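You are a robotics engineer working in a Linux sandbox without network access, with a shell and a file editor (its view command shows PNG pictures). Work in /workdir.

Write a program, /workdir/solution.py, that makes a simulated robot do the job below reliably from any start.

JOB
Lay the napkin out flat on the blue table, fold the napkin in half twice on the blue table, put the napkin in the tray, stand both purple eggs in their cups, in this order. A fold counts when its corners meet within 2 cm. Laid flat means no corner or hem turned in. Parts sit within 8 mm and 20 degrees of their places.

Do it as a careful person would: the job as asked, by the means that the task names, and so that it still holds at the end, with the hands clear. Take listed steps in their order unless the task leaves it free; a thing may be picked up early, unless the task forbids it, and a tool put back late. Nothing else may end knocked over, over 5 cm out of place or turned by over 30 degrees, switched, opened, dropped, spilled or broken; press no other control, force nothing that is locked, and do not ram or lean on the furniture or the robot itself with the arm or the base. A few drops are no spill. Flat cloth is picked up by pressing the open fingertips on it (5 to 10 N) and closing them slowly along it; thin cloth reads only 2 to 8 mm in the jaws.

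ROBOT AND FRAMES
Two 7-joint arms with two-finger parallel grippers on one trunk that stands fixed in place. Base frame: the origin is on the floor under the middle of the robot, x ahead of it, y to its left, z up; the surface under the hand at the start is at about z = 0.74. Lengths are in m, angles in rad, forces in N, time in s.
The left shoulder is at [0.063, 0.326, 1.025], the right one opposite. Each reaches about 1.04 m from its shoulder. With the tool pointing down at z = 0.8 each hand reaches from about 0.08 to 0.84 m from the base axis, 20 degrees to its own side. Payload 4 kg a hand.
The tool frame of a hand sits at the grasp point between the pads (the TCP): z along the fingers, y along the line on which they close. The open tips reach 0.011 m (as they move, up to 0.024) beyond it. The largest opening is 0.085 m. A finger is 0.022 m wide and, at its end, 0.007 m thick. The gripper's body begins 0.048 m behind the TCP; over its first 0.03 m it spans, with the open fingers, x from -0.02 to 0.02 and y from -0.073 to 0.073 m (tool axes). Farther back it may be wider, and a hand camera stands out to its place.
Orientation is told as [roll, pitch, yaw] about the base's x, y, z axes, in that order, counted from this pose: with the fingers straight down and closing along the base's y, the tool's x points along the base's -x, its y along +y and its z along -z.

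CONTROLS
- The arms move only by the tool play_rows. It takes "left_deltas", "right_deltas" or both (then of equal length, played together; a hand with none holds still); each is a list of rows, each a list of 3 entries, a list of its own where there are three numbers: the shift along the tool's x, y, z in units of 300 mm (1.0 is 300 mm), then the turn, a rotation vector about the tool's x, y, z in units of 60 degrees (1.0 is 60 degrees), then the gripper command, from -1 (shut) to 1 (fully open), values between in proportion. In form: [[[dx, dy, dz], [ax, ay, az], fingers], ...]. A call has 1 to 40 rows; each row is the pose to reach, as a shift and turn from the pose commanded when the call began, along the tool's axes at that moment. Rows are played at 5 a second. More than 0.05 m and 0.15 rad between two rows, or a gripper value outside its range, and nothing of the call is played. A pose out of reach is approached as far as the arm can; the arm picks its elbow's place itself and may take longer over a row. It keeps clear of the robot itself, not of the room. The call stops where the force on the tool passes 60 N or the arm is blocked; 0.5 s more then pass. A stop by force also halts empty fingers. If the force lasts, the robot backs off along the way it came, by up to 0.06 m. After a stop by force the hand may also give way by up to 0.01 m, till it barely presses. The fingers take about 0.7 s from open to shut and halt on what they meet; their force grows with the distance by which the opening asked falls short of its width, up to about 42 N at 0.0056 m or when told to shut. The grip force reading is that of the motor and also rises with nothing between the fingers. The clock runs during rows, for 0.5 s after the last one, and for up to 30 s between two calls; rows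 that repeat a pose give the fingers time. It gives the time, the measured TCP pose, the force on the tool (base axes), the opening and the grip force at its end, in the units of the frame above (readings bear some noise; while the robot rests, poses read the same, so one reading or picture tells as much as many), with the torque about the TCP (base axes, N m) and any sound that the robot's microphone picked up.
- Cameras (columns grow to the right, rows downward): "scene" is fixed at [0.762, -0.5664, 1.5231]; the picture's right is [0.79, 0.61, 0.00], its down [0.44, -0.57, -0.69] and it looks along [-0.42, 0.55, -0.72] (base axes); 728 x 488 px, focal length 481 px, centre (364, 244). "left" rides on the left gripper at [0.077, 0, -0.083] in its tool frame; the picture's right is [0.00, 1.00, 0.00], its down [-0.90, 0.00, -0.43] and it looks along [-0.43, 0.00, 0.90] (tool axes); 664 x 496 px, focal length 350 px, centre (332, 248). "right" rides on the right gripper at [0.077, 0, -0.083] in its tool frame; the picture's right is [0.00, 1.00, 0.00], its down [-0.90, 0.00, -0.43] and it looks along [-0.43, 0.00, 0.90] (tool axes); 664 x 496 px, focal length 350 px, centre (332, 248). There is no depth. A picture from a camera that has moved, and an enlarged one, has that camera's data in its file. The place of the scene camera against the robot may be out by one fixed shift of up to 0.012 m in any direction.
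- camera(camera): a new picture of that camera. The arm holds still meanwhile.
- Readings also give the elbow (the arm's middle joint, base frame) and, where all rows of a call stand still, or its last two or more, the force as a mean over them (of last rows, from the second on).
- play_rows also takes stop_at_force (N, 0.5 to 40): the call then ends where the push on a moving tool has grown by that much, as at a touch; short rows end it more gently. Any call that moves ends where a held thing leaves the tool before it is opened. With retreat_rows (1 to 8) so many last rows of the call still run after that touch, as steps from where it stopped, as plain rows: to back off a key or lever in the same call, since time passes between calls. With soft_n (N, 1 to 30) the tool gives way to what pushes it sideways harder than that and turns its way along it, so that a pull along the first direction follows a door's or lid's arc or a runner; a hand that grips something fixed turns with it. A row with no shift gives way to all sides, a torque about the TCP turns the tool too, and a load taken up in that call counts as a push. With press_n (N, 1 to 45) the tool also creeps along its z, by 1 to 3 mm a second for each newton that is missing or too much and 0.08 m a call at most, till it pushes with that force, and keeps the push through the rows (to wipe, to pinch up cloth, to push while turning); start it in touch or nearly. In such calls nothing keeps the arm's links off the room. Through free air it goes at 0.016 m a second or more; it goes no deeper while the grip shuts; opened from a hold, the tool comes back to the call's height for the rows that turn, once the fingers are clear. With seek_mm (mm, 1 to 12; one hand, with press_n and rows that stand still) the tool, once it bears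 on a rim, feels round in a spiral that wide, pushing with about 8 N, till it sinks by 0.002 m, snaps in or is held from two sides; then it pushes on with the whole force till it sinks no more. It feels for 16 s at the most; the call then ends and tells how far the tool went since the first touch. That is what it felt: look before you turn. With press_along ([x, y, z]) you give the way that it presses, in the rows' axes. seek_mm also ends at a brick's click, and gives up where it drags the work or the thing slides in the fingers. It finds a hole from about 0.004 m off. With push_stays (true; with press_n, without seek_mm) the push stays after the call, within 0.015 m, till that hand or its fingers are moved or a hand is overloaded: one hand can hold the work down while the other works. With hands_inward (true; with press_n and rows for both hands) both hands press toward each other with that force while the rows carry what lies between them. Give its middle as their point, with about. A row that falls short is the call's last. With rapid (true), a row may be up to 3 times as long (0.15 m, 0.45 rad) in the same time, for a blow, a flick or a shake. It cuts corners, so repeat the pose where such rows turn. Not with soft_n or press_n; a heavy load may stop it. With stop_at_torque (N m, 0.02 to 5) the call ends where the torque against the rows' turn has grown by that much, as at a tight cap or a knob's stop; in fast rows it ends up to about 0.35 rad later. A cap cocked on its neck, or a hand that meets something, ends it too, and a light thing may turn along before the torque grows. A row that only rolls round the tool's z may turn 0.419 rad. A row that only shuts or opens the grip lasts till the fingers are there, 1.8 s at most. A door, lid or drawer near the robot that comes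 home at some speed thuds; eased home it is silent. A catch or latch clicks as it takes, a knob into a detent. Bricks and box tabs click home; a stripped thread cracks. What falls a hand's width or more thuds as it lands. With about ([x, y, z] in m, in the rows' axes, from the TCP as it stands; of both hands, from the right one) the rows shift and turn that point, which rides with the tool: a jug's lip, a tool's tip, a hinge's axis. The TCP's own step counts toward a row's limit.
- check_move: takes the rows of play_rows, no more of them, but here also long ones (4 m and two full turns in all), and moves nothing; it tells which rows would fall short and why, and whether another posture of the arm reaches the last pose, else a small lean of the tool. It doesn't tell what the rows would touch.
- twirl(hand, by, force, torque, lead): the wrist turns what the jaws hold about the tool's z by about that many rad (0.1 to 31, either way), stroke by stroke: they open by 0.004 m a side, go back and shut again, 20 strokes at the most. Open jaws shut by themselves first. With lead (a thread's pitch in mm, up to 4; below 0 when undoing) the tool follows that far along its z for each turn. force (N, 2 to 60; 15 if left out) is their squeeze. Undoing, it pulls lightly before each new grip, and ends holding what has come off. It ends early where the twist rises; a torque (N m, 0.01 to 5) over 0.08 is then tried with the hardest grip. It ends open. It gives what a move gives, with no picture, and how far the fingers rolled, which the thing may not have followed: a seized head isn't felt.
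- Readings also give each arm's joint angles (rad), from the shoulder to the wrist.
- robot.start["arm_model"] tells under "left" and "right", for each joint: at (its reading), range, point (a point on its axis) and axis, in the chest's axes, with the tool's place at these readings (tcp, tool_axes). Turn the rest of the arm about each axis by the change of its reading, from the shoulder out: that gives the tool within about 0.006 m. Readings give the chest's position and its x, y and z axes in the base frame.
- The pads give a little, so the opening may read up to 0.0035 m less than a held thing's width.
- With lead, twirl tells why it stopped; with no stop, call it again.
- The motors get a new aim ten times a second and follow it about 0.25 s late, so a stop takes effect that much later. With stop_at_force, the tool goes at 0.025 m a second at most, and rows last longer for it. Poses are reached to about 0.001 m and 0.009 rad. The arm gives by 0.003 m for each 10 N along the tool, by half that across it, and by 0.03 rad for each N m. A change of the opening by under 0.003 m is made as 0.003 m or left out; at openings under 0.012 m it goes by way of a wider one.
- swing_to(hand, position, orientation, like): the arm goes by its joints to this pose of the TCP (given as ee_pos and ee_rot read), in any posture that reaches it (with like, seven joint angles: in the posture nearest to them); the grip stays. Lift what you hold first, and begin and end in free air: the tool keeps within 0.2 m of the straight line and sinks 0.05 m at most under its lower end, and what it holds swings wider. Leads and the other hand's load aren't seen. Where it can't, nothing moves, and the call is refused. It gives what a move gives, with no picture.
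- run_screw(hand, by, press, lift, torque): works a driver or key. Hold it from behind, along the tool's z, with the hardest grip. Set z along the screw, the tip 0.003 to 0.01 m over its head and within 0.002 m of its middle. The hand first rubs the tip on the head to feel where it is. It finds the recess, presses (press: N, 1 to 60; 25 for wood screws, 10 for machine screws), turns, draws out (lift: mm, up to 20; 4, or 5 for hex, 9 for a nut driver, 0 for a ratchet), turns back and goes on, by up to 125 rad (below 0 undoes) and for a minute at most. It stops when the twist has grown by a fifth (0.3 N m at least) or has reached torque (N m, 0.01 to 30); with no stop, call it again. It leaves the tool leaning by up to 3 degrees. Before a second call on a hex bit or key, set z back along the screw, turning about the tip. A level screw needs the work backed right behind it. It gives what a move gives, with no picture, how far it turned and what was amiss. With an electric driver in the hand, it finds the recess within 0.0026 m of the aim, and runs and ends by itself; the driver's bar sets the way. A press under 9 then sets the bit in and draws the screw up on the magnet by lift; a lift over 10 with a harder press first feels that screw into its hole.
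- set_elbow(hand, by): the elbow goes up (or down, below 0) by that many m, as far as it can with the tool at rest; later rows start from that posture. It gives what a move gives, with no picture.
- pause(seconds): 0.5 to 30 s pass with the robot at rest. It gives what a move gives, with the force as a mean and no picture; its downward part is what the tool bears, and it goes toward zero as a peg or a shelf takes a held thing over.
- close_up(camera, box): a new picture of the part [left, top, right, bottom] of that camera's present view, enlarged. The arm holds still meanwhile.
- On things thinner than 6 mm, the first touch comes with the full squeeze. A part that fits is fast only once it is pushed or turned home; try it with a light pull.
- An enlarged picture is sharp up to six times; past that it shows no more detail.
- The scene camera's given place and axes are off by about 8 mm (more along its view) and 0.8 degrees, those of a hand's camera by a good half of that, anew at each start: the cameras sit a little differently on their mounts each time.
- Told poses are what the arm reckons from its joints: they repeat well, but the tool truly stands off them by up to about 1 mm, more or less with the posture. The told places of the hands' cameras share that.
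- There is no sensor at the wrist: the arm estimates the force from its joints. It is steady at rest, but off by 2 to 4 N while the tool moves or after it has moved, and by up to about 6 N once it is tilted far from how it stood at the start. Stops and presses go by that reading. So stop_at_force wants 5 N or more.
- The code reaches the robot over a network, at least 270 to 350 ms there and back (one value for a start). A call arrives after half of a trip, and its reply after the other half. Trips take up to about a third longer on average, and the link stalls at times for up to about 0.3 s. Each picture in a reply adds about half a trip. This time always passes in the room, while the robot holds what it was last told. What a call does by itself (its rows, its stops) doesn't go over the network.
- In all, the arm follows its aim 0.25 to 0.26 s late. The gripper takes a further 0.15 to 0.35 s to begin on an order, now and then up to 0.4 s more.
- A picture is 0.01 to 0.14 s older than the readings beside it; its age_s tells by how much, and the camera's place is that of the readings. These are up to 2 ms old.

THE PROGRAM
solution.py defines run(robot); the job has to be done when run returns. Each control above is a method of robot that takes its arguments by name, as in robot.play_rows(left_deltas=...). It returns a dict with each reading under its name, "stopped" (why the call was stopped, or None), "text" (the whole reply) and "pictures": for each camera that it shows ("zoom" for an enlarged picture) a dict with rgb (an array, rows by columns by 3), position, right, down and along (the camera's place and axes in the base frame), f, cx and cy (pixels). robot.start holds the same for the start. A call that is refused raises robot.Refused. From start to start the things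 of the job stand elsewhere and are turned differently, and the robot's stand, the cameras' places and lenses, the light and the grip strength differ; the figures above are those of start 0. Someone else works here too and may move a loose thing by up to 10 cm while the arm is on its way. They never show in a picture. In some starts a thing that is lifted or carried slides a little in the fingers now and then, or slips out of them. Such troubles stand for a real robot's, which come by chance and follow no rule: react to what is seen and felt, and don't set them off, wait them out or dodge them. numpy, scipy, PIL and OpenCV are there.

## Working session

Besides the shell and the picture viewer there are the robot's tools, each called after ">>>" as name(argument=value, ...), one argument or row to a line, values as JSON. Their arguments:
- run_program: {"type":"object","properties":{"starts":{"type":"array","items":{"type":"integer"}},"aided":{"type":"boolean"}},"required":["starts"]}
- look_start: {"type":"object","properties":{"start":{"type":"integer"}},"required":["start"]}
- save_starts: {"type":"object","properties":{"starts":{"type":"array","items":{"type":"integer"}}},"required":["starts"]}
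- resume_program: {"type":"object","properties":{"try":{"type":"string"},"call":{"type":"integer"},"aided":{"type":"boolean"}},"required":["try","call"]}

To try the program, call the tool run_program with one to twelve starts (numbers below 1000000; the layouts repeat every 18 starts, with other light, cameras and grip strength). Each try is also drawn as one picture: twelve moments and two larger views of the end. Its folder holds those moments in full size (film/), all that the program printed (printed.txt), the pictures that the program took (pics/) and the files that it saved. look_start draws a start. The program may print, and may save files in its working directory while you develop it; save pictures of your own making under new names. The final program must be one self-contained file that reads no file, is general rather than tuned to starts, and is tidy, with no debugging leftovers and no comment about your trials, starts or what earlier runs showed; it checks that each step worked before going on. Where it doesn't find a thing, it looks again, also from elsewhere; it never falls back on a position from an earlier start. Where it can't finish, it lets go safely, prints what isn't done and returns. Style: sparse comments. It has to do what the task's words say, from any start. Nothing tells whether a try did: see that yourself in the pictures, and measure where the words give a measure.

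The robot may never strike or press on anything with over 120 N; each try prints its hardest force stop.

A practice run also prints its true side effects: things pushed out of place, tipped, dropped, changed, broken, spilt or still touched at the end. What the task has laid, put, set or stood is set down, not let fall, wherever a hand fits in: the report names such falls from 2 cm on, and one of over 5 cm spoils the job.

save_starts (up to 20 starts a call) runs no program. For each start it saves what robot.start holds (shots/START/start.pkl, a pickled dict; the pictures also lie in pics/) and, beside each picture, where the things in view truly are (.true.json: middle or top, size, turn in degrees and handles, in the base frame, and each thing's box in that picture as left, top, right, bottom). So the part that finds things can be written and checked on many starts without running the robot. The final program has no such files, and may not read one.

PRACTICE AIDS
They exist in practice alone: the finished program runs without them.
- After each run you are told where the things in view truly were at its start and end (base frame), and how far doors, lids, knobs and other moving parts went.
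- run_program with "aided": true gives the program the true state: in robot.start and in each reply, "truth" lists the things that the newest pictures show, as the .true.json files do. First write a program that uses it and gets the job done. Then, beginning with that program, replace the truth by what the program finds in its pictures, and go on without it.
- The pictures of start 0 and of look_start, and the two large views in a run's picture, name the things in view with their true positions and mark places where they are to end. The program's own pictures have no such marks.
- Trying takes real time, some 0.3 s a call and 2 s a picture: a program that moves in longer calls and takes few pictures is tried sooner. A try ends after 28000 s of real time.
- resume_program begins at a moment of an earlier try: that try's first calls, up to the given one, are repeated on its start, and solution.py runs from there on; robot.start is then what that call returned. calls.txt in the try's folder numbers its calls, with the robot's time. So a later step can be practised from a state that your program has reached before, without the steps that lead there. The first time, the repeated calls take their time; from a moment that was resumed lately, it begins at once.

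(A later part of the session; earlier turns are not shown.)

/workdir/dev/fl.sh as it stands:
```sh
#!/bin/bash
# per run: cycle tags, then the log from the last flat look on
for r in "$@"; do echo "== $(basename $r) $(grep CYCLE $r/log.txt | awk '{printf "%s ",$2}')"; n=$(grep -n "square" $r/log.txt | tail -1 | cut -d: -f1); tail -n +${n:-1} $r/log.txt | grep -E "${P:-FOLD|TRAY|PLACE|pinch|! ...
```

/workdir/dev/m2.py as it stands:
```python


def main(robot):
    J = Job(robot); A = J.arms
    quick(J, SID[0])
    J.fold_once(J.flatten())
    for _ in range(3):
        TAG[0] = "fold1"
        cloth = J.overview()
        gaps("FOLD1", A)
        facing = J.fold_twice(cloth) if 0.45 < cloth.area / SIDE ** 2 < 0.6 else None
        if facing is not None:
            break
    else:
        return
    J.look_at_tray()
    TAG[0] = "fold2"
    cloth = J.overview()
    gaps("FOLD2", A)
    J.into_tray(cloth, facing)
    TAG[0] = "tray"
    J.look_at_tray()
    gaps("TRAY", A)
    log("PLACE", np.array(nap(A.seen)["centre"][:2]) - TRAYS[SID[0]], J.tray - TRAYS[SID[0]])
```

View /workdir/w/m.png

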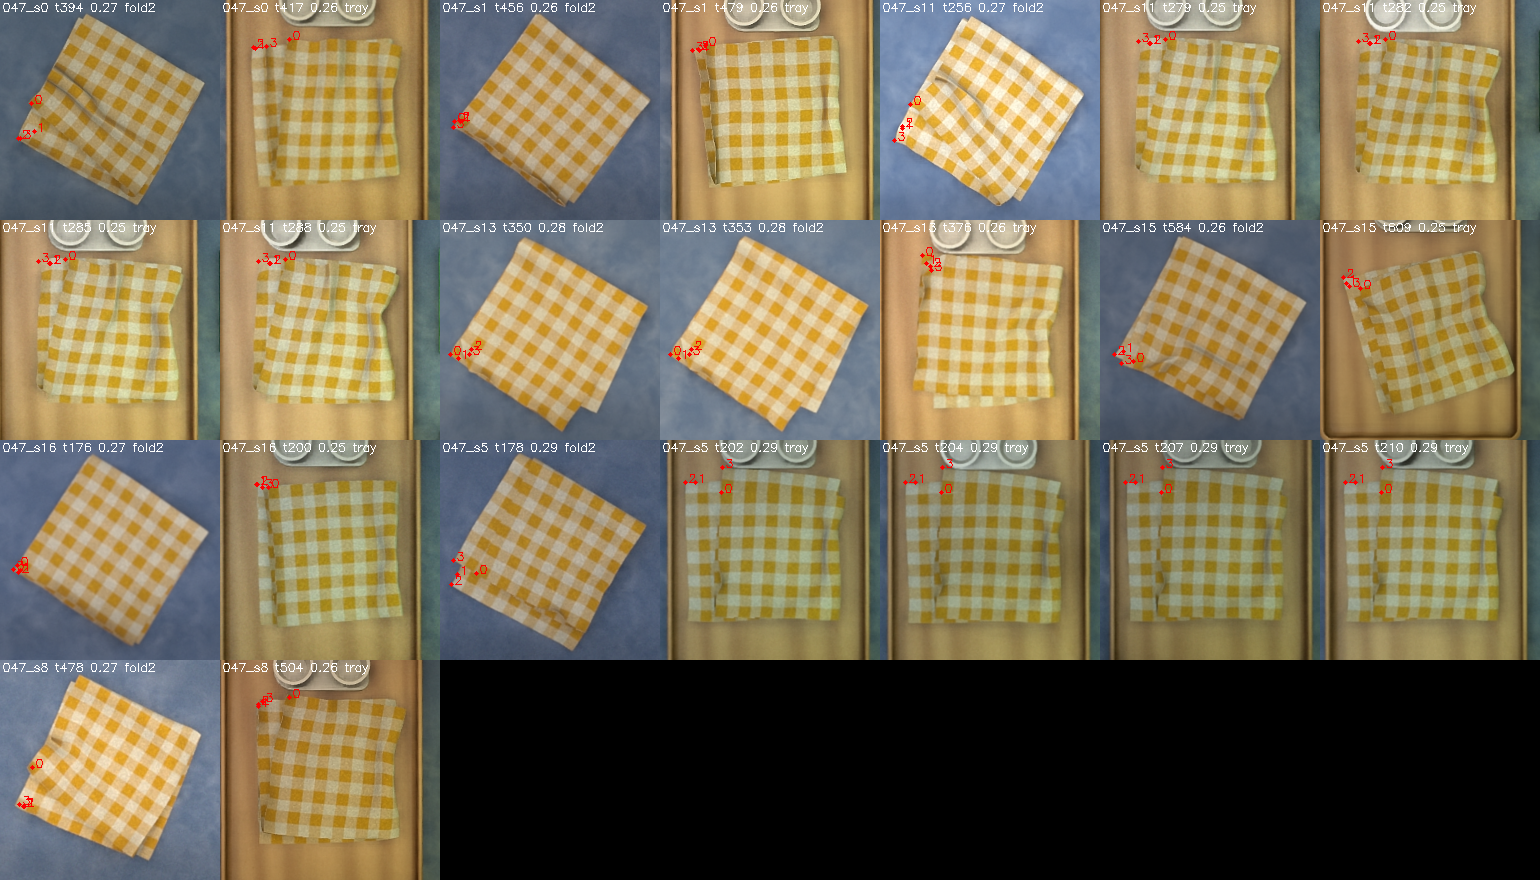

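```bash
cd /workdir/runs; for d in $(ls -d 00[3-9]* 01[0-9]* 02[0-9]* 03[0-6]* | awk -F_ '!s[$1]++'); do m=$(for e in ../dev/e[0-9]*.py ../dev/m[0-9].py; do if [ "$(tail -n 6 $e | md5sum)" = "$(tail -n 6 $d/solution.py | md5sum)" ]; then basename $e; fi; done | tr '\n' ' '); echo -n "$d[$(ls -d ${d%%_*}* | wc -l)] $m; "; done; echo; cat ../dev/e9.py; P="pinch|FOLD2|@" ../dev/fl.sh 037_start{0,1,2,5,6,7} | grep -v "@start\|@opened" | cut -c1-110
```

```text
003_start0[4] e2.py ; 004_start0[8] e3.py ; 005_start16[1] e4.py ; 006_start0[8] e5.py ; 007_start0[8] ; 008_start0[1] ; 009_start0[1] ; 010_start0[12] ; 011_start0[1] ; 012_start0[1] ; 013_start0[1] ; 014_start0[1] ; 015_start0[1] ; 016_start16[2] ; 017_start0[8] ; 018_start0[8] e11.py ; 019_start0[1] ; 020_start0[1] e12.py ; 021_start0[10] m1.py ; 022_start6[1] e13.py ; 023_start6[1] e13.py ; 024_start3[1] e13.py ; 025_start6[1] e14.py ; 026_start3[1] e14.py ; 027_start6[1] e15.py ; 028_start3[1] e15.py ; 029_start0[12] e16.py ; 030_start6[1] e17.py ; 031_start3[1] e17.py ; 032_start6[1] e17.py ; 033_start3[1] e17.py ; 034_start0[12] ; 035_start4[1] e18.py ; 036_start8[1] e18.py ; 
def main(robot):
    A = Arms(robot)
    S = {"left": 1, "right": -1}
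    A.shot("left"); T = nap(A.seen); c = np.array(T["own_corners"])[:, :2]
    home = dict(A.at)
    a, b = (c[1] + c[2]) / 2, (c[0] + c[3]) / 2
    m = (a + b) / 2; n = perp(unit(a - b)); n *= np.sign(n @ (np.array(T["centre"][:2]) - m)); u = perp(n)
    def truth(tag, cam="left"):
        A.shot(cam); T = nap(A.seen); c = np.array(T["own_corners"])
        q = np.stack([(c[:, :2] - m) @ u, (c[:, :2] - m) @ n, c[:, 2] - TABLE], 1)
        log(tag, np.round(q * 1000).astype(int).tolist(), "spread", round(1000 * max(dist(p, q) for p in c for q in c)), [A.width(h) for h in HANDS])
    truth("start")
    lean = {"left": 0.1, "right": 0.3}
    W = 0.055
    side = {"left": 0.022, "right": 0.160}
    def at(h, s, z, w=0.0):
        return pose(v3(m + u * s + n * (side[h] + S[h] * 0.008 * min(1, lean[h] / 0.15)), TABLE + z + 0.011 * math.sin(lean[h])), fit_yaw(h, m, angle(n), 0, 2 * PI), w, -S[h] * n * lean[h])
    both = lambda s, z, w=0.0: {h: at(h, s, z, w) for h in HANDS}
    G = both(0, 0.001, W)
    A.go({h: G[h].back(0.09) for h in G}, ({h: G[h].back(0.005) for h in G}, 0.03))
    now = dict(A.at)
    A.play([now] * 5 + [{h: now[h].but(width=W * f) for h in G} for f in (0.88, 0.76, 0.64, 0.52, 0.4, 0.28, 0, 0, 0)], press_n=7)
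    truth("pinched")
    A.go((both(0, 0.09), 0.02)); truth("tent")
    A.go((both(0, 0.19), 0.02)); truth("hang"); A.shot("scene")
    D = -1
    A.go((both(-D * 0.06, 0.19), 0.02), (both(-D * 0.04, 0.155), 0.015)); truth("touch")
    A.go((both(D * 0.03, 0.09), 0.015)); truth("half")
    A.go((both(D * 0.10, 0.025), 0.015), (both(D * 0.125, 0.008), 0.012)); truth("laid")
    A.play([{h: A.at[h].but(width=0.03) for h in HANDS}] * 2)
    A.go(({h: A.at[h].back(0.08) for h in HANDS}, 0.02), home)
    truth("end")
== 037_start0 w1 w-1 
 pinch 155.7 [(left,0.0019),(right,0.0019)]
 pinch 182.8 [(left,0.0061),(right,0.0032)]
 pinch 192.0 [(left,0.0032)]
 @carried [[-35,-2,8],[-5,-4,5],[-8,10,4],[-35,-2,10]] 31 31 [0.0032,0.0032]
 @swept [[-13,-5,13],[-2,-7,2],[-7,7,1],[3,-7,15]] 22 17 []
FOLD2 213.0 open 0.26 z [13,2,1,15] [16,15,22,17,18,14] [12,9] [-15,7]
== 037_start1 w1 w-1 
 pinch 125.5 [(left,0.0021),(right,0.0023)]
 pinch 153.8 [(left,0.0053),(right,0.0027)]
 @carried [[-35,-7,6],[-2,-9,1],[-1,0,3],[-35,1,11]] 36 35 [0.0053,0.0027]
 @swept [[-13,-10,16],[-7,-7,1],[-5,3,3],[-6,-1,12]] 20 15 []
FOLD2 176.0 open 0.27 z [16,1,3,12] [17,10,10,12,20,12] [4,9] [-2,11]
== 037_start2 w1 w-1 
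 pinch 125.1 [(left,0.0024),(right,0.0024)]
 pinch 152.5 [(left,0.0024),(right,0.0024)]
 @carried [[-35,-3,8],[-6,-4,1],[-4,0,3],[-33,-11,36]] 45 31 [0.0024,0.0024]
 @swept [[-6,-18,11],[-6,-6,1],[-3,-4,5],[0,-17,3]] 15 14 []
FOLD2 173.2 open 0.27 z [11,1,5,3] [15,5,14,10,15,13] [-1,3] [-5,4]
== 037_start5 w1 w-1 
 pinch 121.0 [(left,0.0021),(right,0.0021)]
 pinch 150.0 [(left,0.0036),(right,0.0051)]
 @carried [[-33,3,9],[-6,3,1],[2,-2,5],[-33,0,37]] 47 35 [0.0025,0.0051]
 @swept [[-11,3,12],[-10,3,1],[-2,1,1],[-3,0,2]] 14 9 []
FOLD2 170.2 open 0.27 z [12,1,1,2] [11,8,1,13,14,8] [-8,2] [-8,2]
== 037_start6 w1 w-1 w1 
 pinch 164.1 [(left,0.0024),(right,0.0028)]
 pinch 193.6 [(left,0.008),(right,0.0032)]
 pinch 202.7 [(left,0.0071)]
 @carried [[-36,-7,10],[-9,-4,1],[-3,-1,2],[-36,-6,15]] 36 33 [0.0036,0.0032]
 @swept [[-10,-8,11],[-9,-4,1],[-3,-1,1],[-1,-12,13]] 16 11 []
FOLD2 225.6 open 0.27 z [11,1,1,13] [11,7,16,10,14,16] [-3,6] [-10,2]
== 037_start7 w1 w-1 w1 
 pinch 159.3 [(left,0.0023),(right,0.0023)]
 pinch 188.9 [(left,0.0069),(right,0.0032)]
 pinch 197.7 [(left,0.0044)]
 @carried [[-35,-4,9],[-9,-2,1],[-7,0,1],[-40,-12,25]] 42 35 [0.0037,0.0032]
 @swept [[1,-2,12],[-2,-4,1],[0,-2,2],[9,-6,2]] 13 11 []
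FOLD2 219.7 open 0.26 z [12,1,2,2] [11,3,10,13,10,11] [0,3] [-9,1]
```

```bash
cd /workdir/runs; for r in 011 012 013 014 015; do echo == $r; tail -n 14 ${r}_*/solution.py | grep -E "A.go" | cut -c1-170 | tail -4; grep -E "spread" ${r}_*/log.txt | sed 's/, /,/g' | cut -c1-130; done; cd ../dev; P="@" ./fl.sh ../runs/047_start{0,1,5,8,11,13,15,16} | awk '/==/{print; next} /@start/{s=$0; next} /@carried/{print s} {print}' | cut -c1-100
```

```text
== 011
    A.go(({h: A.at[h].back(0.08) for h in HANDS}, 0.02), home)
start 95.5 0.51 0.753 [[673,113,741],[375,297,745],[373,308,749],[665,117,742]] spread 358
pinched 106.5 0.46 0.768 [[671,113,741],[395,267,750],[405,284,757],[663,117,742]] spread 317
carried 113.3 0.25 0.77 [[669,118,741],[626,120,752],[636,137,758],[662,121,742]] spread 44
opened 116.8 0.25 0.763 [[665,125,741],[640,115,755],[658,124,758],[658,128,742]] spread 30
end 122.5 0.25 0.763 [[665,125,741],[640,115,755],[658,124,758],[658,128,742]] spread 30
== 012
    A.go(({h: A.at[h].moved(v3(u) * 0.095) for h in HANDS}, 0.01))
    A.go(({h: A.at[h].back(0.08) for h in HANDS}, 0.02), home)
start 95.5 0.51 0.753 [[673,113,741],[375,297,745],[373,308,749],[665,117,742]] spread 358
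pinched 105.5 0.47 0.769 [[673,113,741],[396,267,752],[406,284,758],[665,117,742]] spread 318
carried 111.6 0.25 0.771 [[670,114,741],[627,121,754],[636,137,760],[664,117,743]] spread 45
opened 114.6 0.26 0.762 [[670,112,741],[634,105,754],[652,113,759],[664,116,743]] spread 39
swept 119.8 0.26 0.761 [[729,89,741],[702,67,753],[716,84,757],[723,92,742]] spread 37
end 126.2 0.26 0.76 [[729,89,741],[701,67,753],[715,84,757],[723,92,743]] spread 38
== 013
    A.go(({h: A.at[h].back(0.08) for h in HANDS}, 0.02), home)
start 95.5 0.51 0.753 [[673,113,741],[375,297,745],[373,308,749],[665,117,742]] spread 358
pinched 105.4 0.47 0.769 [[673,113,741],[395,264,750],[406,283,756],[665,117,742]] spread 317
carried 111.6 0.25 0.769 [[669,121,741],[625,119,751],[637,138,757],[662,124,742]] spread 45
opened 115.1 0.25 0.763 [[663,129,741],[629,120,758],[651,136,758],[656,132,742]] spread 39
swept 123.3 0.28 0.761 [[689,109,741],[688,81,749],[709,97,742],[683,113,742]] spread 33
end 129.0 0.28 0.759 [[689,108,741],[689,81,752],[708,97,746],[682,113,742]] spread 34
== 014
    A.go((both(-D * 0.06, 0.19), 0.02), (both(-D * 0.04, 0.155), 0.015)); truth("touch")
    A.go((both(D * 0.03, 0.09), 0.015)); truth("half")
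    A.go((both(D * 0.10, 0.025), 0.015), (both(D * 0.125, 0.008), 0.012)); truth("laid")
    A.go(({h: A.at[h].back(0.08) for h in HANDS}, 0.02), home)
start [[179,0,1],[-171,4,5],[-179,-4,9],[170,0,2]] spread 358 [0.0848,0.04]
pinched [[167,6,1],[-145,-3,1],[-148,-10,5],[143,-1,2]] spread 316 [0.0019,0.0026]
tent [[118,-22,1],[-99,-5,1],[-102,-14,2],[93,-25,2]] spread 220 [0.0019,0.0026]
hang [[26,-24,25],[-1,5,33],[0,-22,59],[29,-34,59]] spread 56 [0.0019,0.0026]
touch [[52,-30,1],[21,8,2],[32,-19,22],[72,-32,23]] spread 68 [0.0019,0.0026]
half [[64,-29,1],[13,21,1],[8,-22,1],[56,-30,2]] spread 72 [0.0019,0.0026]
laid [[33,-29,1],[5,22,1],[-12,-25,1],[7,-33,1]] spread 59 [0.0019,0.0029]
end [[33,-29,1],[6,22,1],[-12,-25,1],[7,-33,1]] spread 58 [0.0851,0.0403]
== 015
    A.go(({h: g.but(tip=v3((tray[0], tray[1] + 0.17), 0.80))}, 0.015), ({h: g.but(tip=v3((tray[0], tray[1] + 0.05), 0.80))}, 0.015))
    A.go(({h: g.but(tip=v3((tray[0], tray[1] - 0.02), 0.765))}, 0.015), ({h: g.but(tip=v3((tray[0], tray[1] - 0.05), 0.753))}, 0.015))
    A.go({h: A.at[h].but(tip=v3(tray, 0.95))})
start [[-354,0,1],[-4,4,5],[4,-4,9],[-345,0,2]] spread 358 [0.0848,0.04]
pinched [[-315,0,2],[-7,1,5],[0,-6,8],[-314,15,18]] spread 316 [0.0045,0.0029]
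near [[-64,2,41],[-7,1,4],[1,-7,8],[-63,15,57]] spread 84 [0.0029,0.0029]
carried [[-45,-2,11],[-7,1,5],[0,-8,13],[-44,12,28]] spread 51 [0.0029,0.0029]
opened [[-39,-2,16],[-5,1,3],[1,-8,13],[-10,8,18]] spread 41 [0.0848,0.0851]
swept [[-18,-4,18],[-7,-2,1],[-1,-7,5],[-5,1,8]] spread 21 [0.0858,0.0851]
end [[-16,-4,16],[-7,-2,1],[-1,-7,4],[-5,1,7]] spread 20 [0.0851,0.04]
pinch4 [[-15,-3,16],[-6,-1,1],[0,-6,4],[-4,2,7]] spread 20 [0.0851,0.0061]
turned [[-176,33,14],[-161,22,1],[-162,14,5],[-160,24,8]] spread 26 [0.0851,0.0029]
over [[-302,176,11],[-293,160,1],[-295,157,5],[-289,166,6]] spread 21 [0.0851,0.0029]
tray [[-353,250,19],[-342,228,6],[-343,227,11],[-338,237,12]] spread 28 [0.0851,0.0595]
== 047_start0 w1 w-1 w1 
 @start [[-333,-18,1],[-20,-18,0],[-4,-6,1],[-346,-11,4]] 342 342 []
 @carried [[-34,-12,8],[-16,-19,0],[2,-9,1],[-35,-4,19]] 41 37 [0.0029,0.0035]
 @opened [[-58,-6,19],[-16,-19,0],[1,-8,1],[-15,-9,20]] 62 59 []
 @swept [[-38,4,15],[-10,-19,0],[8,-7,1],[7,-9,16]] 49 47 []
== 047_start1 w1 w-1T w1 w-1T 
 @start [[-337,-9,1],[-1,-3,1],[0,-1,7],[-343,-9,22]] 344 343 []
 @carried [[-34,1,16],[2,-4,1],[2,-2,6],[-45,-5,25]] 53 48 [0.0032,0.0036]
 @opened [[-38,3,14],[2,-2,1],[1,-1,7],[-43,1,26]] 51 45 []
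 @swept [[2,5,13],[-2,-1,1],[-2,0,3],[9,3,6]] 14 11 []
== 047_start5 w1 
 @start [[-373,-38,1],[-18,-6,1],[-4,-4,2],[-359,-4,6]] 371 371 []
 @carried [[-131,-71,3],[-14,-4,1],[0,0,1],[-32,-1,13]] 149 149 [0.0021,0.0032]
 @opened [[-129,-57,5],[-15,-3,1],[-1,-1,2],[-29,10,2]] 139 139 []
 @swept [[-28,-26,5],[-15,-6,1],[0,-5,2],[-28,8,2]] 35 35 []
== 047_start8 w1 w1 w1 w-1 w1 w1 
 @start [[-360,-9,1],[-2,-13,1],[-4,-8,7],[-359,-10,2]] 358 358 []
 @carried [[-37,-6,7],[1,-6,2],[-1,-4,10],[-34,-4,11]] 38 38 [0.0029,0.0032]
 @opened [[-50,-9,24],[1,-6,1],[0,-3,6],[-17,-7,20]] 56 51 []
 @swept [[-16,10,20],[31,-9,1],[32,-7,5],[33,-2,16]] 54 51 []
== 047_start11 w1 w-1 
 @start [[-340,-10,10],[-1,-4,1],[-3,-3,1],[-339,-19,21]] 340 339 []
 @carried [[-37,-4,9],[-1,-3,1],[-3,-1,1],[-36,-33,40]] 60 46 [0.0029,0.0031]
 @opened [[-39,3,18],[-1,-3,1],[-3,-2,1],[5,-16,23]] 49 49 []
 @swept [[-36,5,11],[-4,-3,1],[-7,-1,1],[14,-2,1]] 51 50 []
== 047_start13 w-1 w1 w1 w-1 w-1T 
 @start [[-357,1,5],[-361,-4,1],[-5,-4,2],[-4,-9,2]] 357 357 []
 @carried [[-32,-13,33],[-35,-9,21],[-5,-2,2],[-1,-7,1]] 45 34 [0.0048,0.0031]
 @opened [[-2,-4,9],[-15,-12,13],[-4,-1,1],[2,-5,1]] 22 18 []
 @swept [[35,11,2],[33,1,7],[15,-7,1],[21,-8,1]] 27 27 []
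== 047_start15 w1 w-1 w1T w1 w-1T w1 w-1 w1 
 @start [[-363,-5,8],[-9,-10,3],[-1,-2,4],[-356,-3,6]] 363 363 []
 @carried [[-34,-10,25],[-15,-1,1],[-6,6,6],[-34,-6,39]] 45 32 [0.0024,0.0019]
 @opened [[-12,-28,6],[-15,-4,1],[-7,4,5],[0,-9,3]] 32 32 []
 @swept [[-11,-22,4],[-14,-5,1],[-5,2,4],[0,-10,3]] 25 25 []
== 047_start16 w1 
 @start [[-362,-3,1],[-5,-4,1],[-1,-4,2],[-356,0,4]] 361 361 []
 @carried [[-36,3,7],[-4,-4,1],[-1,-3,1],[-43,3,13]] 45 43 [0.0056,0.0036]
 @opened [[-26,2,18],[-3,-4,1],[-1,-3,1],[-10,3,19]] 31 26 []
 @swept [[-11,4,12],[-7,-4,1],[-4,-3,2],[-4,4,10]] 14 9 []
```

```bash
cd /workdir/dev; python dv.py 9 0.46 176 "d['pic']['position'][2]>1.2 and tag not in ('fold1','fold2','tray','swept') and t>30" ../runs/047_start{1,15,8,4}; for r in 1 15; do echo == $r; grep -E "CYCLE|square" ../runs/047_start$r/log.txt | sed -E 's/CYCLE (\S+).*/>\1/; s/ +square//; s/([0-9]\.[0-9]{3})[0-9]/\1/g; s/, /,/g' | tr '\n' ';'; echo; done
```

```text
== 1
>w1; 0.928 0.325 [2,4,1,0] 0.003; 0.944 0.335 [0,1,2,3] 0.004;>w-1T; 0.978 0.337 [2,2,3,2] 0.002;>w1; 0.937 0.332 [2,29,21,7] 0.024;>w-1T; 0.952 0.332 [3,2,4,3] 0.005; 0.976 0.342 [3,2,0,1] 0.003; 0.993 0.346 [4,1,1,1] 0.001;
== 15
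>w1;>w-1; 0.947 0.316 [4,1,5,21] 0.023; 0.947 0.317 [5,2,0,11] 0.009;>w1T; 0.999 0.347 [0,4,1,4] 0.003;>w1; 0.951 0.337 [4,8,3,0] 0.007;>w-1T;>w1;>w-1; 0.975 0.334 [33,3,5,2] 0.022;>w1; 0.959 0.334 [4,11,2,5] 0.011; 0.953 0.342 [1,2,4,1] 0.002; 0.974 0.344 [1,0,1,4] 0.002;
```

View /workdir/w/m.png

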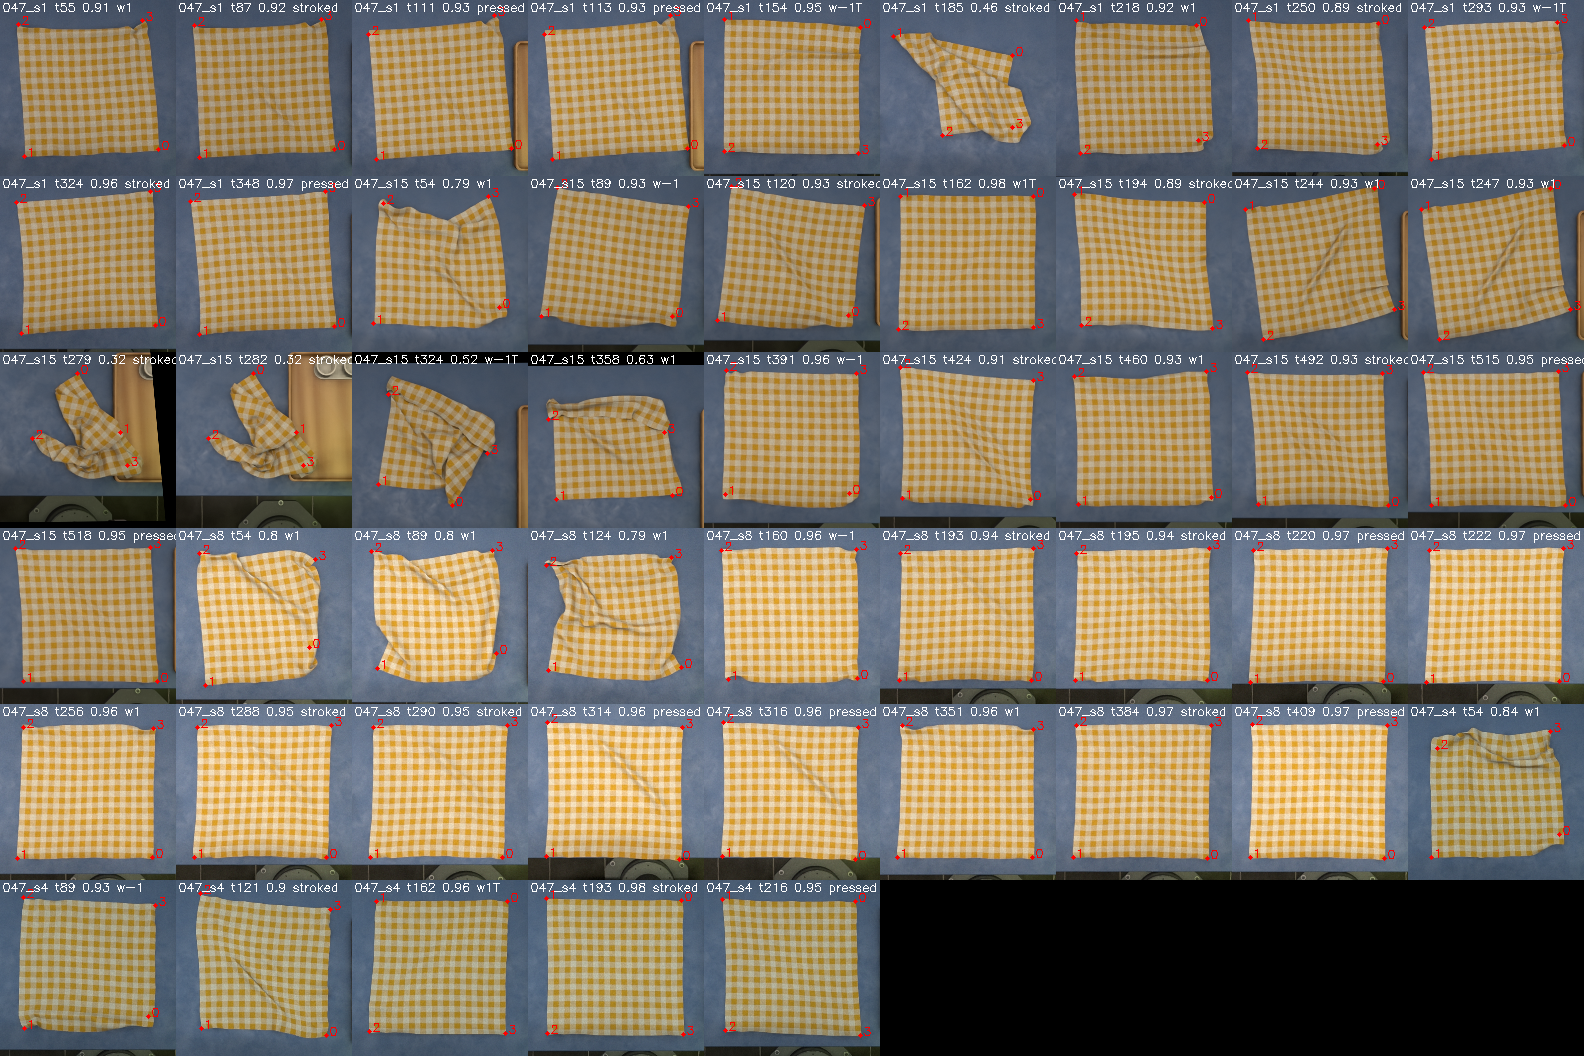

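```bash
cd /workdir/dev; ls -la; wc -l core.py vis.py egg.py job.py job2.py ids.py dbg.py m2.py; cat build.sh rb.sh
```

```text
total 368
drwxr-xr-x 2 agent agent  4096 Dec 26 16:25 .
drwxr-xr-x 8 agent agent  4096 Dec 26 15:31 ..
-rw-r--r-- 1 agent agent  4058 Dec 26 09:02 base.py
-rwxr-xr-x 1 agent agent   216 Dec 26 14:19 build.sh
-rw-r--r-- 1 agent agent 10203 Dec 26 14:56 core.py
-rw-r--r-- 1 agent agent   618 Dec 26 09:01 crop.py
-rw-r--r-- 1 agent agent   782 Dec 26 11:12 cy.py
-rw-r--r-- 1 agent agent  2252 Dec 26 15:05 dbg.py
-rw-r--r-- 1 agent agent  1997 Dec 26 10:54 dv.py
-rw-r--r-- 1 agent agent  1205 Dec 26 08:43 e1.py
-rw-r--r-- 1 agent agent  3426 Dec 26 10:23 e10.py
-rw-r--r-- 1 agent agent  3888 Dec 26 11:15 e11.py
-rw-r--r-- 1 agent agent   808 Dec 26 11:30 e12.py
-rw-r--r-- 1 agent agent  2270 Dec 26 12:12 e13.py
-rw-r--r-- 1 agent agent  1873 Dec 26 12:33 e14.py
-rw-r--r-- 1 agent agent  2489 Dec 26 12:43 e15.py
-rw-r--r-- 1 agent agent  2900 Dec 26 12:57 e16.py
-rw-r--r-- 1 agent agent  3803 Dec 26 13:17 e17.py
-rw-r--r-- 1 agent agent  1027 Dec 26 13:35 e18.py
-rw-r--r-- 1 agent agent  1996 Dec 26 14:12 e19.py
-rw-r--r-- 1 agent agent  2116 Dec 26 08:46 e2.py
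-rw-r--r-- 1 agent agent  1065 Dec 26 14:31 e20.py
-rw-r--r-- 1 agent agent   234 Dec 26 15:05 e21.py
-rw-r--r-- 1 agent agent    96 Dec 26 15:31 e22.py
-rw-r--r-- 1 agent agent  4354 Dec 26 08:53 e3.py
-rw-r--r-- 1 agent agent  1329 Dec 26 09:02 e4.py
-rw-r--r-- 1 agent agent  5875 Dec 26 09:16 e5.py
-rw-r--r-- 1 agent agent  1996 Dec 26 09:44 e6.py
-rw-r--r-- 1 agent agent  7352 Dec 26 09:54 e7.py
-rw-r--r-- 1 agent agent  2247 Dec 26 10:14 e8.py
-rw-r--r-- 1 agent agent  1835 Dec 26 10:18 e9.py
-rw-r--r-- 1 agent agent  3599 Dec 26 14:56 egg.py
-rw-r--r-- 1 agent agent  3589 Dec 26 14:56 egg_old.py
-rwxr-xr-x 1 agent agent   253 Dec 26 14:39 el.sh
-rwxr-xr-x 1 agent agent   475 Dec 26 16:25 fl.sh
-rw-r--r-- 1 agent agent  3191 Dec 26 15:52 ids.py
-rw-r--r-- 1 agent agent 21405 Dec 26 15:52 job.py
-rw-r--r-- 1 agent agent  7894 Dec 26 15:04 job2.py
-rw-r--r-- 1 agent agent  6522 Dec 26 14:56 job2_old.py
-rw-r--r-- 1 agent agent 14856 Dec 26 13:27 job_021.py
-rw-r--r-- 1 agent agent 20152 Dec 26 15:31 job_045.py
-rw-r--r-- 1 agent agent 12619 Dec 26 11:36 job_old.py
-rwxr-xr-x 1 agent agent   221 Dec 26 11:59 lg.sh
-rw-r--r-- 1 agent agent   444 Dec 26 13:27 log.txt
-rw-r--r-- 1 agent agent   254 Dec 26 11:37 m1.py
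-rw-r--r-- 1 agent agent   636 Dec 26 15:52 m2.py
-rw-r--r-- 1 agent agent    90 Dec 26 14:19 m3.py
-rw-r--r-- 1 agent agent  1912 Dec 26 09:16 mock.py
-rw-r--r-- 1 agent agent   673 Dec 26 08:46 mont.py
-rwxr-xr-x 1 agent agent   123 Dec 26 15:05 rb.sh
-rw-r--r-- 1 agent agent   217 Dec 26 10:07 stack.py
-rw-r--r-- 1 agent agent  1115 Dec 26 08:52 t1.py
-rw-r--r-- 1 agent agent  1323 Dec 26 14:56 t10.py
-rw-r--r-- 1 agent agent   889 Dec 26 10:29 t2.py
-rw-r--r-- 1 agent agent   938 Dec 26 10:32 t3.py
-rw-r--r-- 1 agent agent   737 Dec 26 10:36 t4.py
-rw-r--r-- 1 agent agent   929 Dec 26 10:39 t5.py
-rw-r--r-- 1 agent agent   726 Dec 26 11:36 t6.py
-rw-r--r-- 1 agent agent  1182 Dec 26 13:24 t7.py
-rw-r--r-- 1 agent agent   911 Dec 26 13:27 t8.py
-rw-r--r-- 1 agent agent  1042 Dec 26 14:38 t9.py
-rw-r--r-- 1 agent agent   135 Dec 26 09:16 tail.py
-rw-r--r-- 1 agent agent  1352 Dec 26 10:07 tops.py
-rw-r--r-- 1 agent agent   640 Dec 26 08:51 util.py
-rw-r--r-- 1 agent agent 13503 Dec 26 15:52 vis.py
-rw-r--r-- 1 agent agent  4034 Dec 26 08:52 vis0.py
-rw-r--r-- 1 agent agent   856 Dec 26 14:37 x.py
  266 core.py
  247 vis.py
   64 egg.py
  414 job.py
  144 job2.py
   16 ids.py
   56 dbg.py
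   24 m2.py
 1231 total
#!/bin/bash
cd /workdir/dev; cat core.py vis.py egg.py job.py job2.py ids.py dbg.py $1 > ../solution.py; python -m pyflakes ../solution.py 2>/dev/null; python -c "import ast;ast.parse(open('../solution.py').read())"
#!/bin/bash
# rb.sh file sid : build for a resumed try
./build.sh $1; sed -i "s/^RES = \"0\"/RES = \"$2\"/" ../solution.py
```

```bash
cd /workdir/dev; cat core.py
```

```text
import itertools
import math
from collections import namedtuple

import cv2
import numpy as np
from scipy import ndimage, optimize
from scipy.spatial.transform import Rotation as Rot

PI = math.pi
HANDS = ("left", "right")
TABLE = 0.74
TIP = 0.024
OPEN = 0.085
SHOULDER = {"left": np.array([0.06, 0.33, 1.025]), "right": np.array([0.06, -0.33, 1.025])}
WRIST = 0.335
NEAR, REACH = 0.33, 0.705
UPPER_ARM, FOREARM = 0.42, 0.314
YAWS = {"left": (0.3, 5.4), "right": (0.9, 6.0)}
POSTURE = {"left": [0.0, 0.45, -0.5, 1.45, 0.2, 1.35, -0.4], "right": [-0.1, 0.45, -0.5, 1.45, 0.2, 1.35, -0.4]}
FLIP = np.diag([-1.0, 1.0, -1.0])
UP = np.array([0.0, 0.0, 1.0])
EYE = np.array([0.077, 0.0, -0.083 - TIP])
GAZE = np.array([-0.18, 0.0, 0.984])
ZOOM = [125, 0, 539, 310]
FINGERS = [0.24, 0.27, 0.47, 0.95], [0.5, 0.09, 0.09, 0.4]
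SIDE = 0.354
CHECK = SIDE / 24
TRAY = (0.33, 0.25)
RIM = 0.76
CUP_TOP, CUP_R, CUP_GAP = 0.775, 0.0225, 0.068
EGG_R, EGG_L, EGG_POINT = 0.0212, 0.0276, 0.0022
SEAT = 0.7905
WAYS = np.array([[math.cos(a), math.sin(a)] for a in np.arange(32) * PI / 16])


DUMP, TAG = [], [""]  #D
def log(*a):  #D
    with open("log.txt", "a") as f:  #D
        print(*[np.round(x, 4).tolist() if isinstance(x, (np.ndarray, float)) else x for x in a], file=f)  #D


def unit(v):
    return np.asarray(v, float) / max(np.linalg.norm(v), 1e-9)


def dist(a, b):
    return float(np.linalg.norm(np.asarray(a) - b))


def v3(xy, z=0.0):
    return np.array([xy[0], xy[1], z], float)


def heading(a):
    return np.array([math.cos(a), math.sin(a)])


def angle(v):
    return math.atan2(v[1], v[0])


def perp(v):
    return np.array([-v[1], v[0]])


def cross(a, b):
    return a[..., 0] * b[..., 1] - a[..., 1] * b[..., 0]


def wrap(a, period=2 * PI):
    return (a + period / 2) % period - period / 2


class Pose(namedtuple("Pose", "tip yaw lean width")):
    """Place of the shut fingertips, unwrapped yaw, lean (toward the wrist, in rad) and opening."""

    @property
    def rot(self):
        return Rot.from_rotvec(v3(perp(self.lean))).as_matrix() @ Rot.from_rotvec(UP * self.yaw).as_matrix() @ FLIP

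    @property
    def tcp(self):
        return self.tip - TIP * self.rot[:, 2]

    @property
    def wrist(self):
        return self.tip - WRIST * self.rot[:, 2]

    def but(self, **kw):
        return self._replace(**kw)

    def moved(self, d):
        return self._replace(tip=self.tip + d)

    def back(self, d):
        return self.moved(-d * self.rot[:, 2])


def pose(tip, yaw, width, lean=(0, 0)):
    return Pose(np.array(tip, float), float(yaw), np.array(lean, float), float(width))


def pose_of(tip, rot, width):
    R = rot @ FLIP
    lean = unit(R[:2, 2]) * math.acos(min(R[2, 2], 1))
    return pose(tip, angle((Rot.from_rotvec(-v3(perp(lean))).as_matrix() @ R)[:, 0]), width, lean)


def fit_yaw(hand, tip, yaw, turn=0.0, period=PI):
    """Of the equal yaws, the one that leaves the wrist most room for the turn to come."""
    mid = angle(np.asarray(tip)[:2] - SHOULDER[hand][:2]) + sum(YAWS[hand]) / 2 - turn / 2
    return mid + wrap(yaw - mid, period)


def in_reach(hand, p, way=None):
    """The pose, leaned toward the shoulder (or along a given way) as far as the reach demands."""
    to = unit((SHOULDER[hand] - p.tip)[:2])
    way = to if way is None else way * np.sign(way @ to)
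    for a in np.arange(0, 1.2, 0.01):
        q = p.but(lean=p.lean + a * way)
        if dist(q.wrist, SHOULDER[hand]) < REACH:
            return q
    return None


def reachable(hand, p):
    return in_reach(hand, p) or p


def grounded(p):
    """The pose shifted so that the low edge of the leaning fingertips meets the aim."""
    tilt = np.linalg.norm(p.lean)
    return p.moved(v3(-0.008 * unit(p.lean) * min(1, tilt / 0.15), 0.011 * math.sin(tilt)))


def aimed(hand, target, far, yaw=None, lean=(0, 0)):
    """A pose that has the target in the clear part of the hand's picture, that far from the camera."""
    to, a = unit((SHOULDER[hand] - target)[:2]), 0
    for _ in range(50):
        p = pose(target, fit_yaw(hand, target, PI, 0, 2 * PI) if yaw is None else yaw, OPEN, lean + a * to)
        p = p.moved(-p.rot @ (EYE + far * GAZE))
        reach = dist(p.wrist, SHOULDER[hand])
        if NEAR < reach < REACH:
            break
        a += 0.02 * np.sign(reach - 0.5)
    return p


def between(a, b, step=0.045, rows=1):
    """Rows from the poses a to the poses b, each a dict by hand."""
    need = max(max((dist(a[h].tip, b[h].tip) + TIP * dist(a[h].lean, b[h].lean)) / step,
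                   math.hypot(a[h].yaw - b[h].yaw, dist(a[h].lean, b[h].lean)) / 0.13) for h in b)
    n = max(rows, math.ceil(need))
    return [{h: Pose(*(u + (v - u) * k / n for u, v in zip(a[h], b[h]))) for h in b} for k in range(1, n + 1)]


class Arms:
    def __init__(self, robot):
        self.robot, self.reply = robot, robot.start
        if "left_ee_pos" not in self.reply:  #D
            self.reply = robot.pause(seconds=0.5)  #D
        self.at, self.mount = {}, {h: np.zeros(6) for h in HANDS}
        for h in HANDS:
            w = self.width(h)
            j7 = self.reply[h + "_joint angles"][6]
            self.at[h] = pose([0, 0, 0], PI - j7 if h == "left" else PI + j7, 0 if w < 0.012 else min(w, OPEN))
            self.at[h] = self.measured(h)

    def width(self, hand):
        return self.reply[hand + "_gripper_width"]

    def force(self, hand):
        return np.array(self.reply.get(hand + "_mean force", self.reply[hand + "_wrist_force"]))

    def measured(self, hand):
        old, rot = self.at[hand], Rot.from_euler("xyz", self.reply[hand + "_ee_rot"]).as_matrix() @ FLIP
        p = pose_of(self.reply[hand + "_ee_pos"] + TIP * rot[:, 2], rot, old.width)
        return p.but(yaw=old.yaw + wrap(p.yaw - old.yaw))

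    def deltas(self, rows):
        out = {}
        for h in rows[0]:
            R, p = self.at[h].rot, self.at[h].tcp
            out[h + "_deltas"] = [[(R.T @ (r[h].tcp - p) / 0.3).tolist(),
                                   (Rot.from_matrix(R.T @ r[h].rot).as_rotvec() / (PI / 3)).tolist(),
                                   float(np.clip(2 * r[h].width / OPEN - 1, -1, 1))] for r in rows]
        return out

    def play(self, rows, **kw):
        """Plays the rows; tells whether the hands arrived."""
        while rows:
            n = next((i for i, r in enumerate(rows[:40]) if any(abs(r[h].yaw - self.at[h].yaw) > 2.2 for h in r)), 40)
            part, rows = rows[:n], rows[n:]
            self.reply = self.robot.play_rows(**self.deltas(part), **kw)
            for ln in self.reply["text"].split("\n"):  #D
                if not ln.startswith(("time", "left_", "right_", "chest", "left joints", "right joints", "stops so far")):  #D
                    log("   !", self.reply["time"], ln[:200])  #D
            short = bool(self.reply["stopped"]) or "out of reach" in self.reply["text"]
            for h, p in part[-1].items():
                self.at[h] = p
                real = self.measured(h)
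                if short or "press_n" in kw or dist(real.tip, p.tip) > 0.008:
                    self.at[h] = real
            if self.reply["stopped"] or any(dist(self.at[h].tip, p.tip) > 0.015 for h, p in part[-1].items()) and short:
                return False
            if rows:
                rows = between(self.at, rows[0]) + rows[1:]
        return True

    def route(self, *legs):
        """Rows through the legs, each a dict of poses by hand, or that with a step and a least number of rows."""
        rows, now = [], self.at
        for leg in legs:
            goal, *pace = leg if isinstance(leg, tuple) else (leg,)
            rows += between(now, goal, *pace)
            now = goal
        return rows

    def go(self, *legs, **kw):
        return self.play(self.route(*legs), **kw)

    def way_to(self, goals, height):
        """Legs up, across and down to the goals."""
        up = {h: reachable(h, self.at[h].but(tip=v3(self.at[h].tip, max(self.at[h].tip[2], height)))) for h in goals}
        over = {h: reachable(h, p.but(tip=v3(p.tip, max(p.tip[2], height)))) for h, p in goals.items()}
        return [leg for leg, end in ((up, self.at), (over, goals)) if any(dist(leg[h].tip, end[h].tip) > 1e-6 for h in goals)] + [goals]

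    def travel(self, goals, *then, height=0.85):
        return self.go(*self.way_to(goals, height), *then)

    def can(self, *legs):
        rows = self.route(*legs)
        text = self.robot.check_move(**self.deltas(rows[::-math.ceil(len(rows) / 40)][::-1]))["text"]
        log("  can", text[:200])  #D
        return "every row is in reach" in text

    def shot(self, hand):
        self.seen = self.robot.close_up(camera=hand, box=ZOOM)
        pic = dict(self.seen["pictures"]["zoom"], open=self.width(hand) > 0.08)
        DUMP.append(dict(hand=hand, time=self.reply["time"], mount=self.mount[hand], truth=self.seen.get("truth"), open=pic["open"], tag=TAG[0]))  #D
        return corrected(pic, self.mount[hand])

    def straighten(self, hand):
        """Brings an arm that has wandered into an odd posture back into the usual one."""
        joints = self.reply[hand + "_joint angles"]
        log("  joints", hand, joints, self.reply[hand + "_elbow"])  #D
        if joints[5] < 0 or not -0.5 < joints[1] < 1.1 or abs(joints[2]) > 1.8 or abs(joints[4]) > 1.5:
            p = self.at[hand]
            self.travel({hand: pose([0.45, p.tip[1], 1.02], fit_yaw(hand, [0.45, p.tip[1]], PI, 0, 2 * PI), OPEN)}, height=0.95)
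            self.swing(hand, self.at[hand])

    def swing(self, hand, p):
        rpy = Rot.from_matrix(p.rot @ FLIP).as_euler("xyz")
        try:
            self.reply = self.robot.swing_to(hand=hand, position=p.tcp.tolist(), orientation=rpy.tolist(), like=POSTURE[hand])
        except self.robot.Refused as e:
            log("refused", hand, str(e))  #D
            return self.go({hand: p})
        self.at[hand] = p.but(width=self.at[hand].width)
        self.at[hand] = self.measured(hand)
        log("swing", hand, self.reply["time"], self.reply[hand + "_joint angles"], self.reply["stopped"])  #D


def nap(reply):  #D
    return next((t for t in reply.get("truth", []) if t["name"] == "napkin"), None)  #D
```

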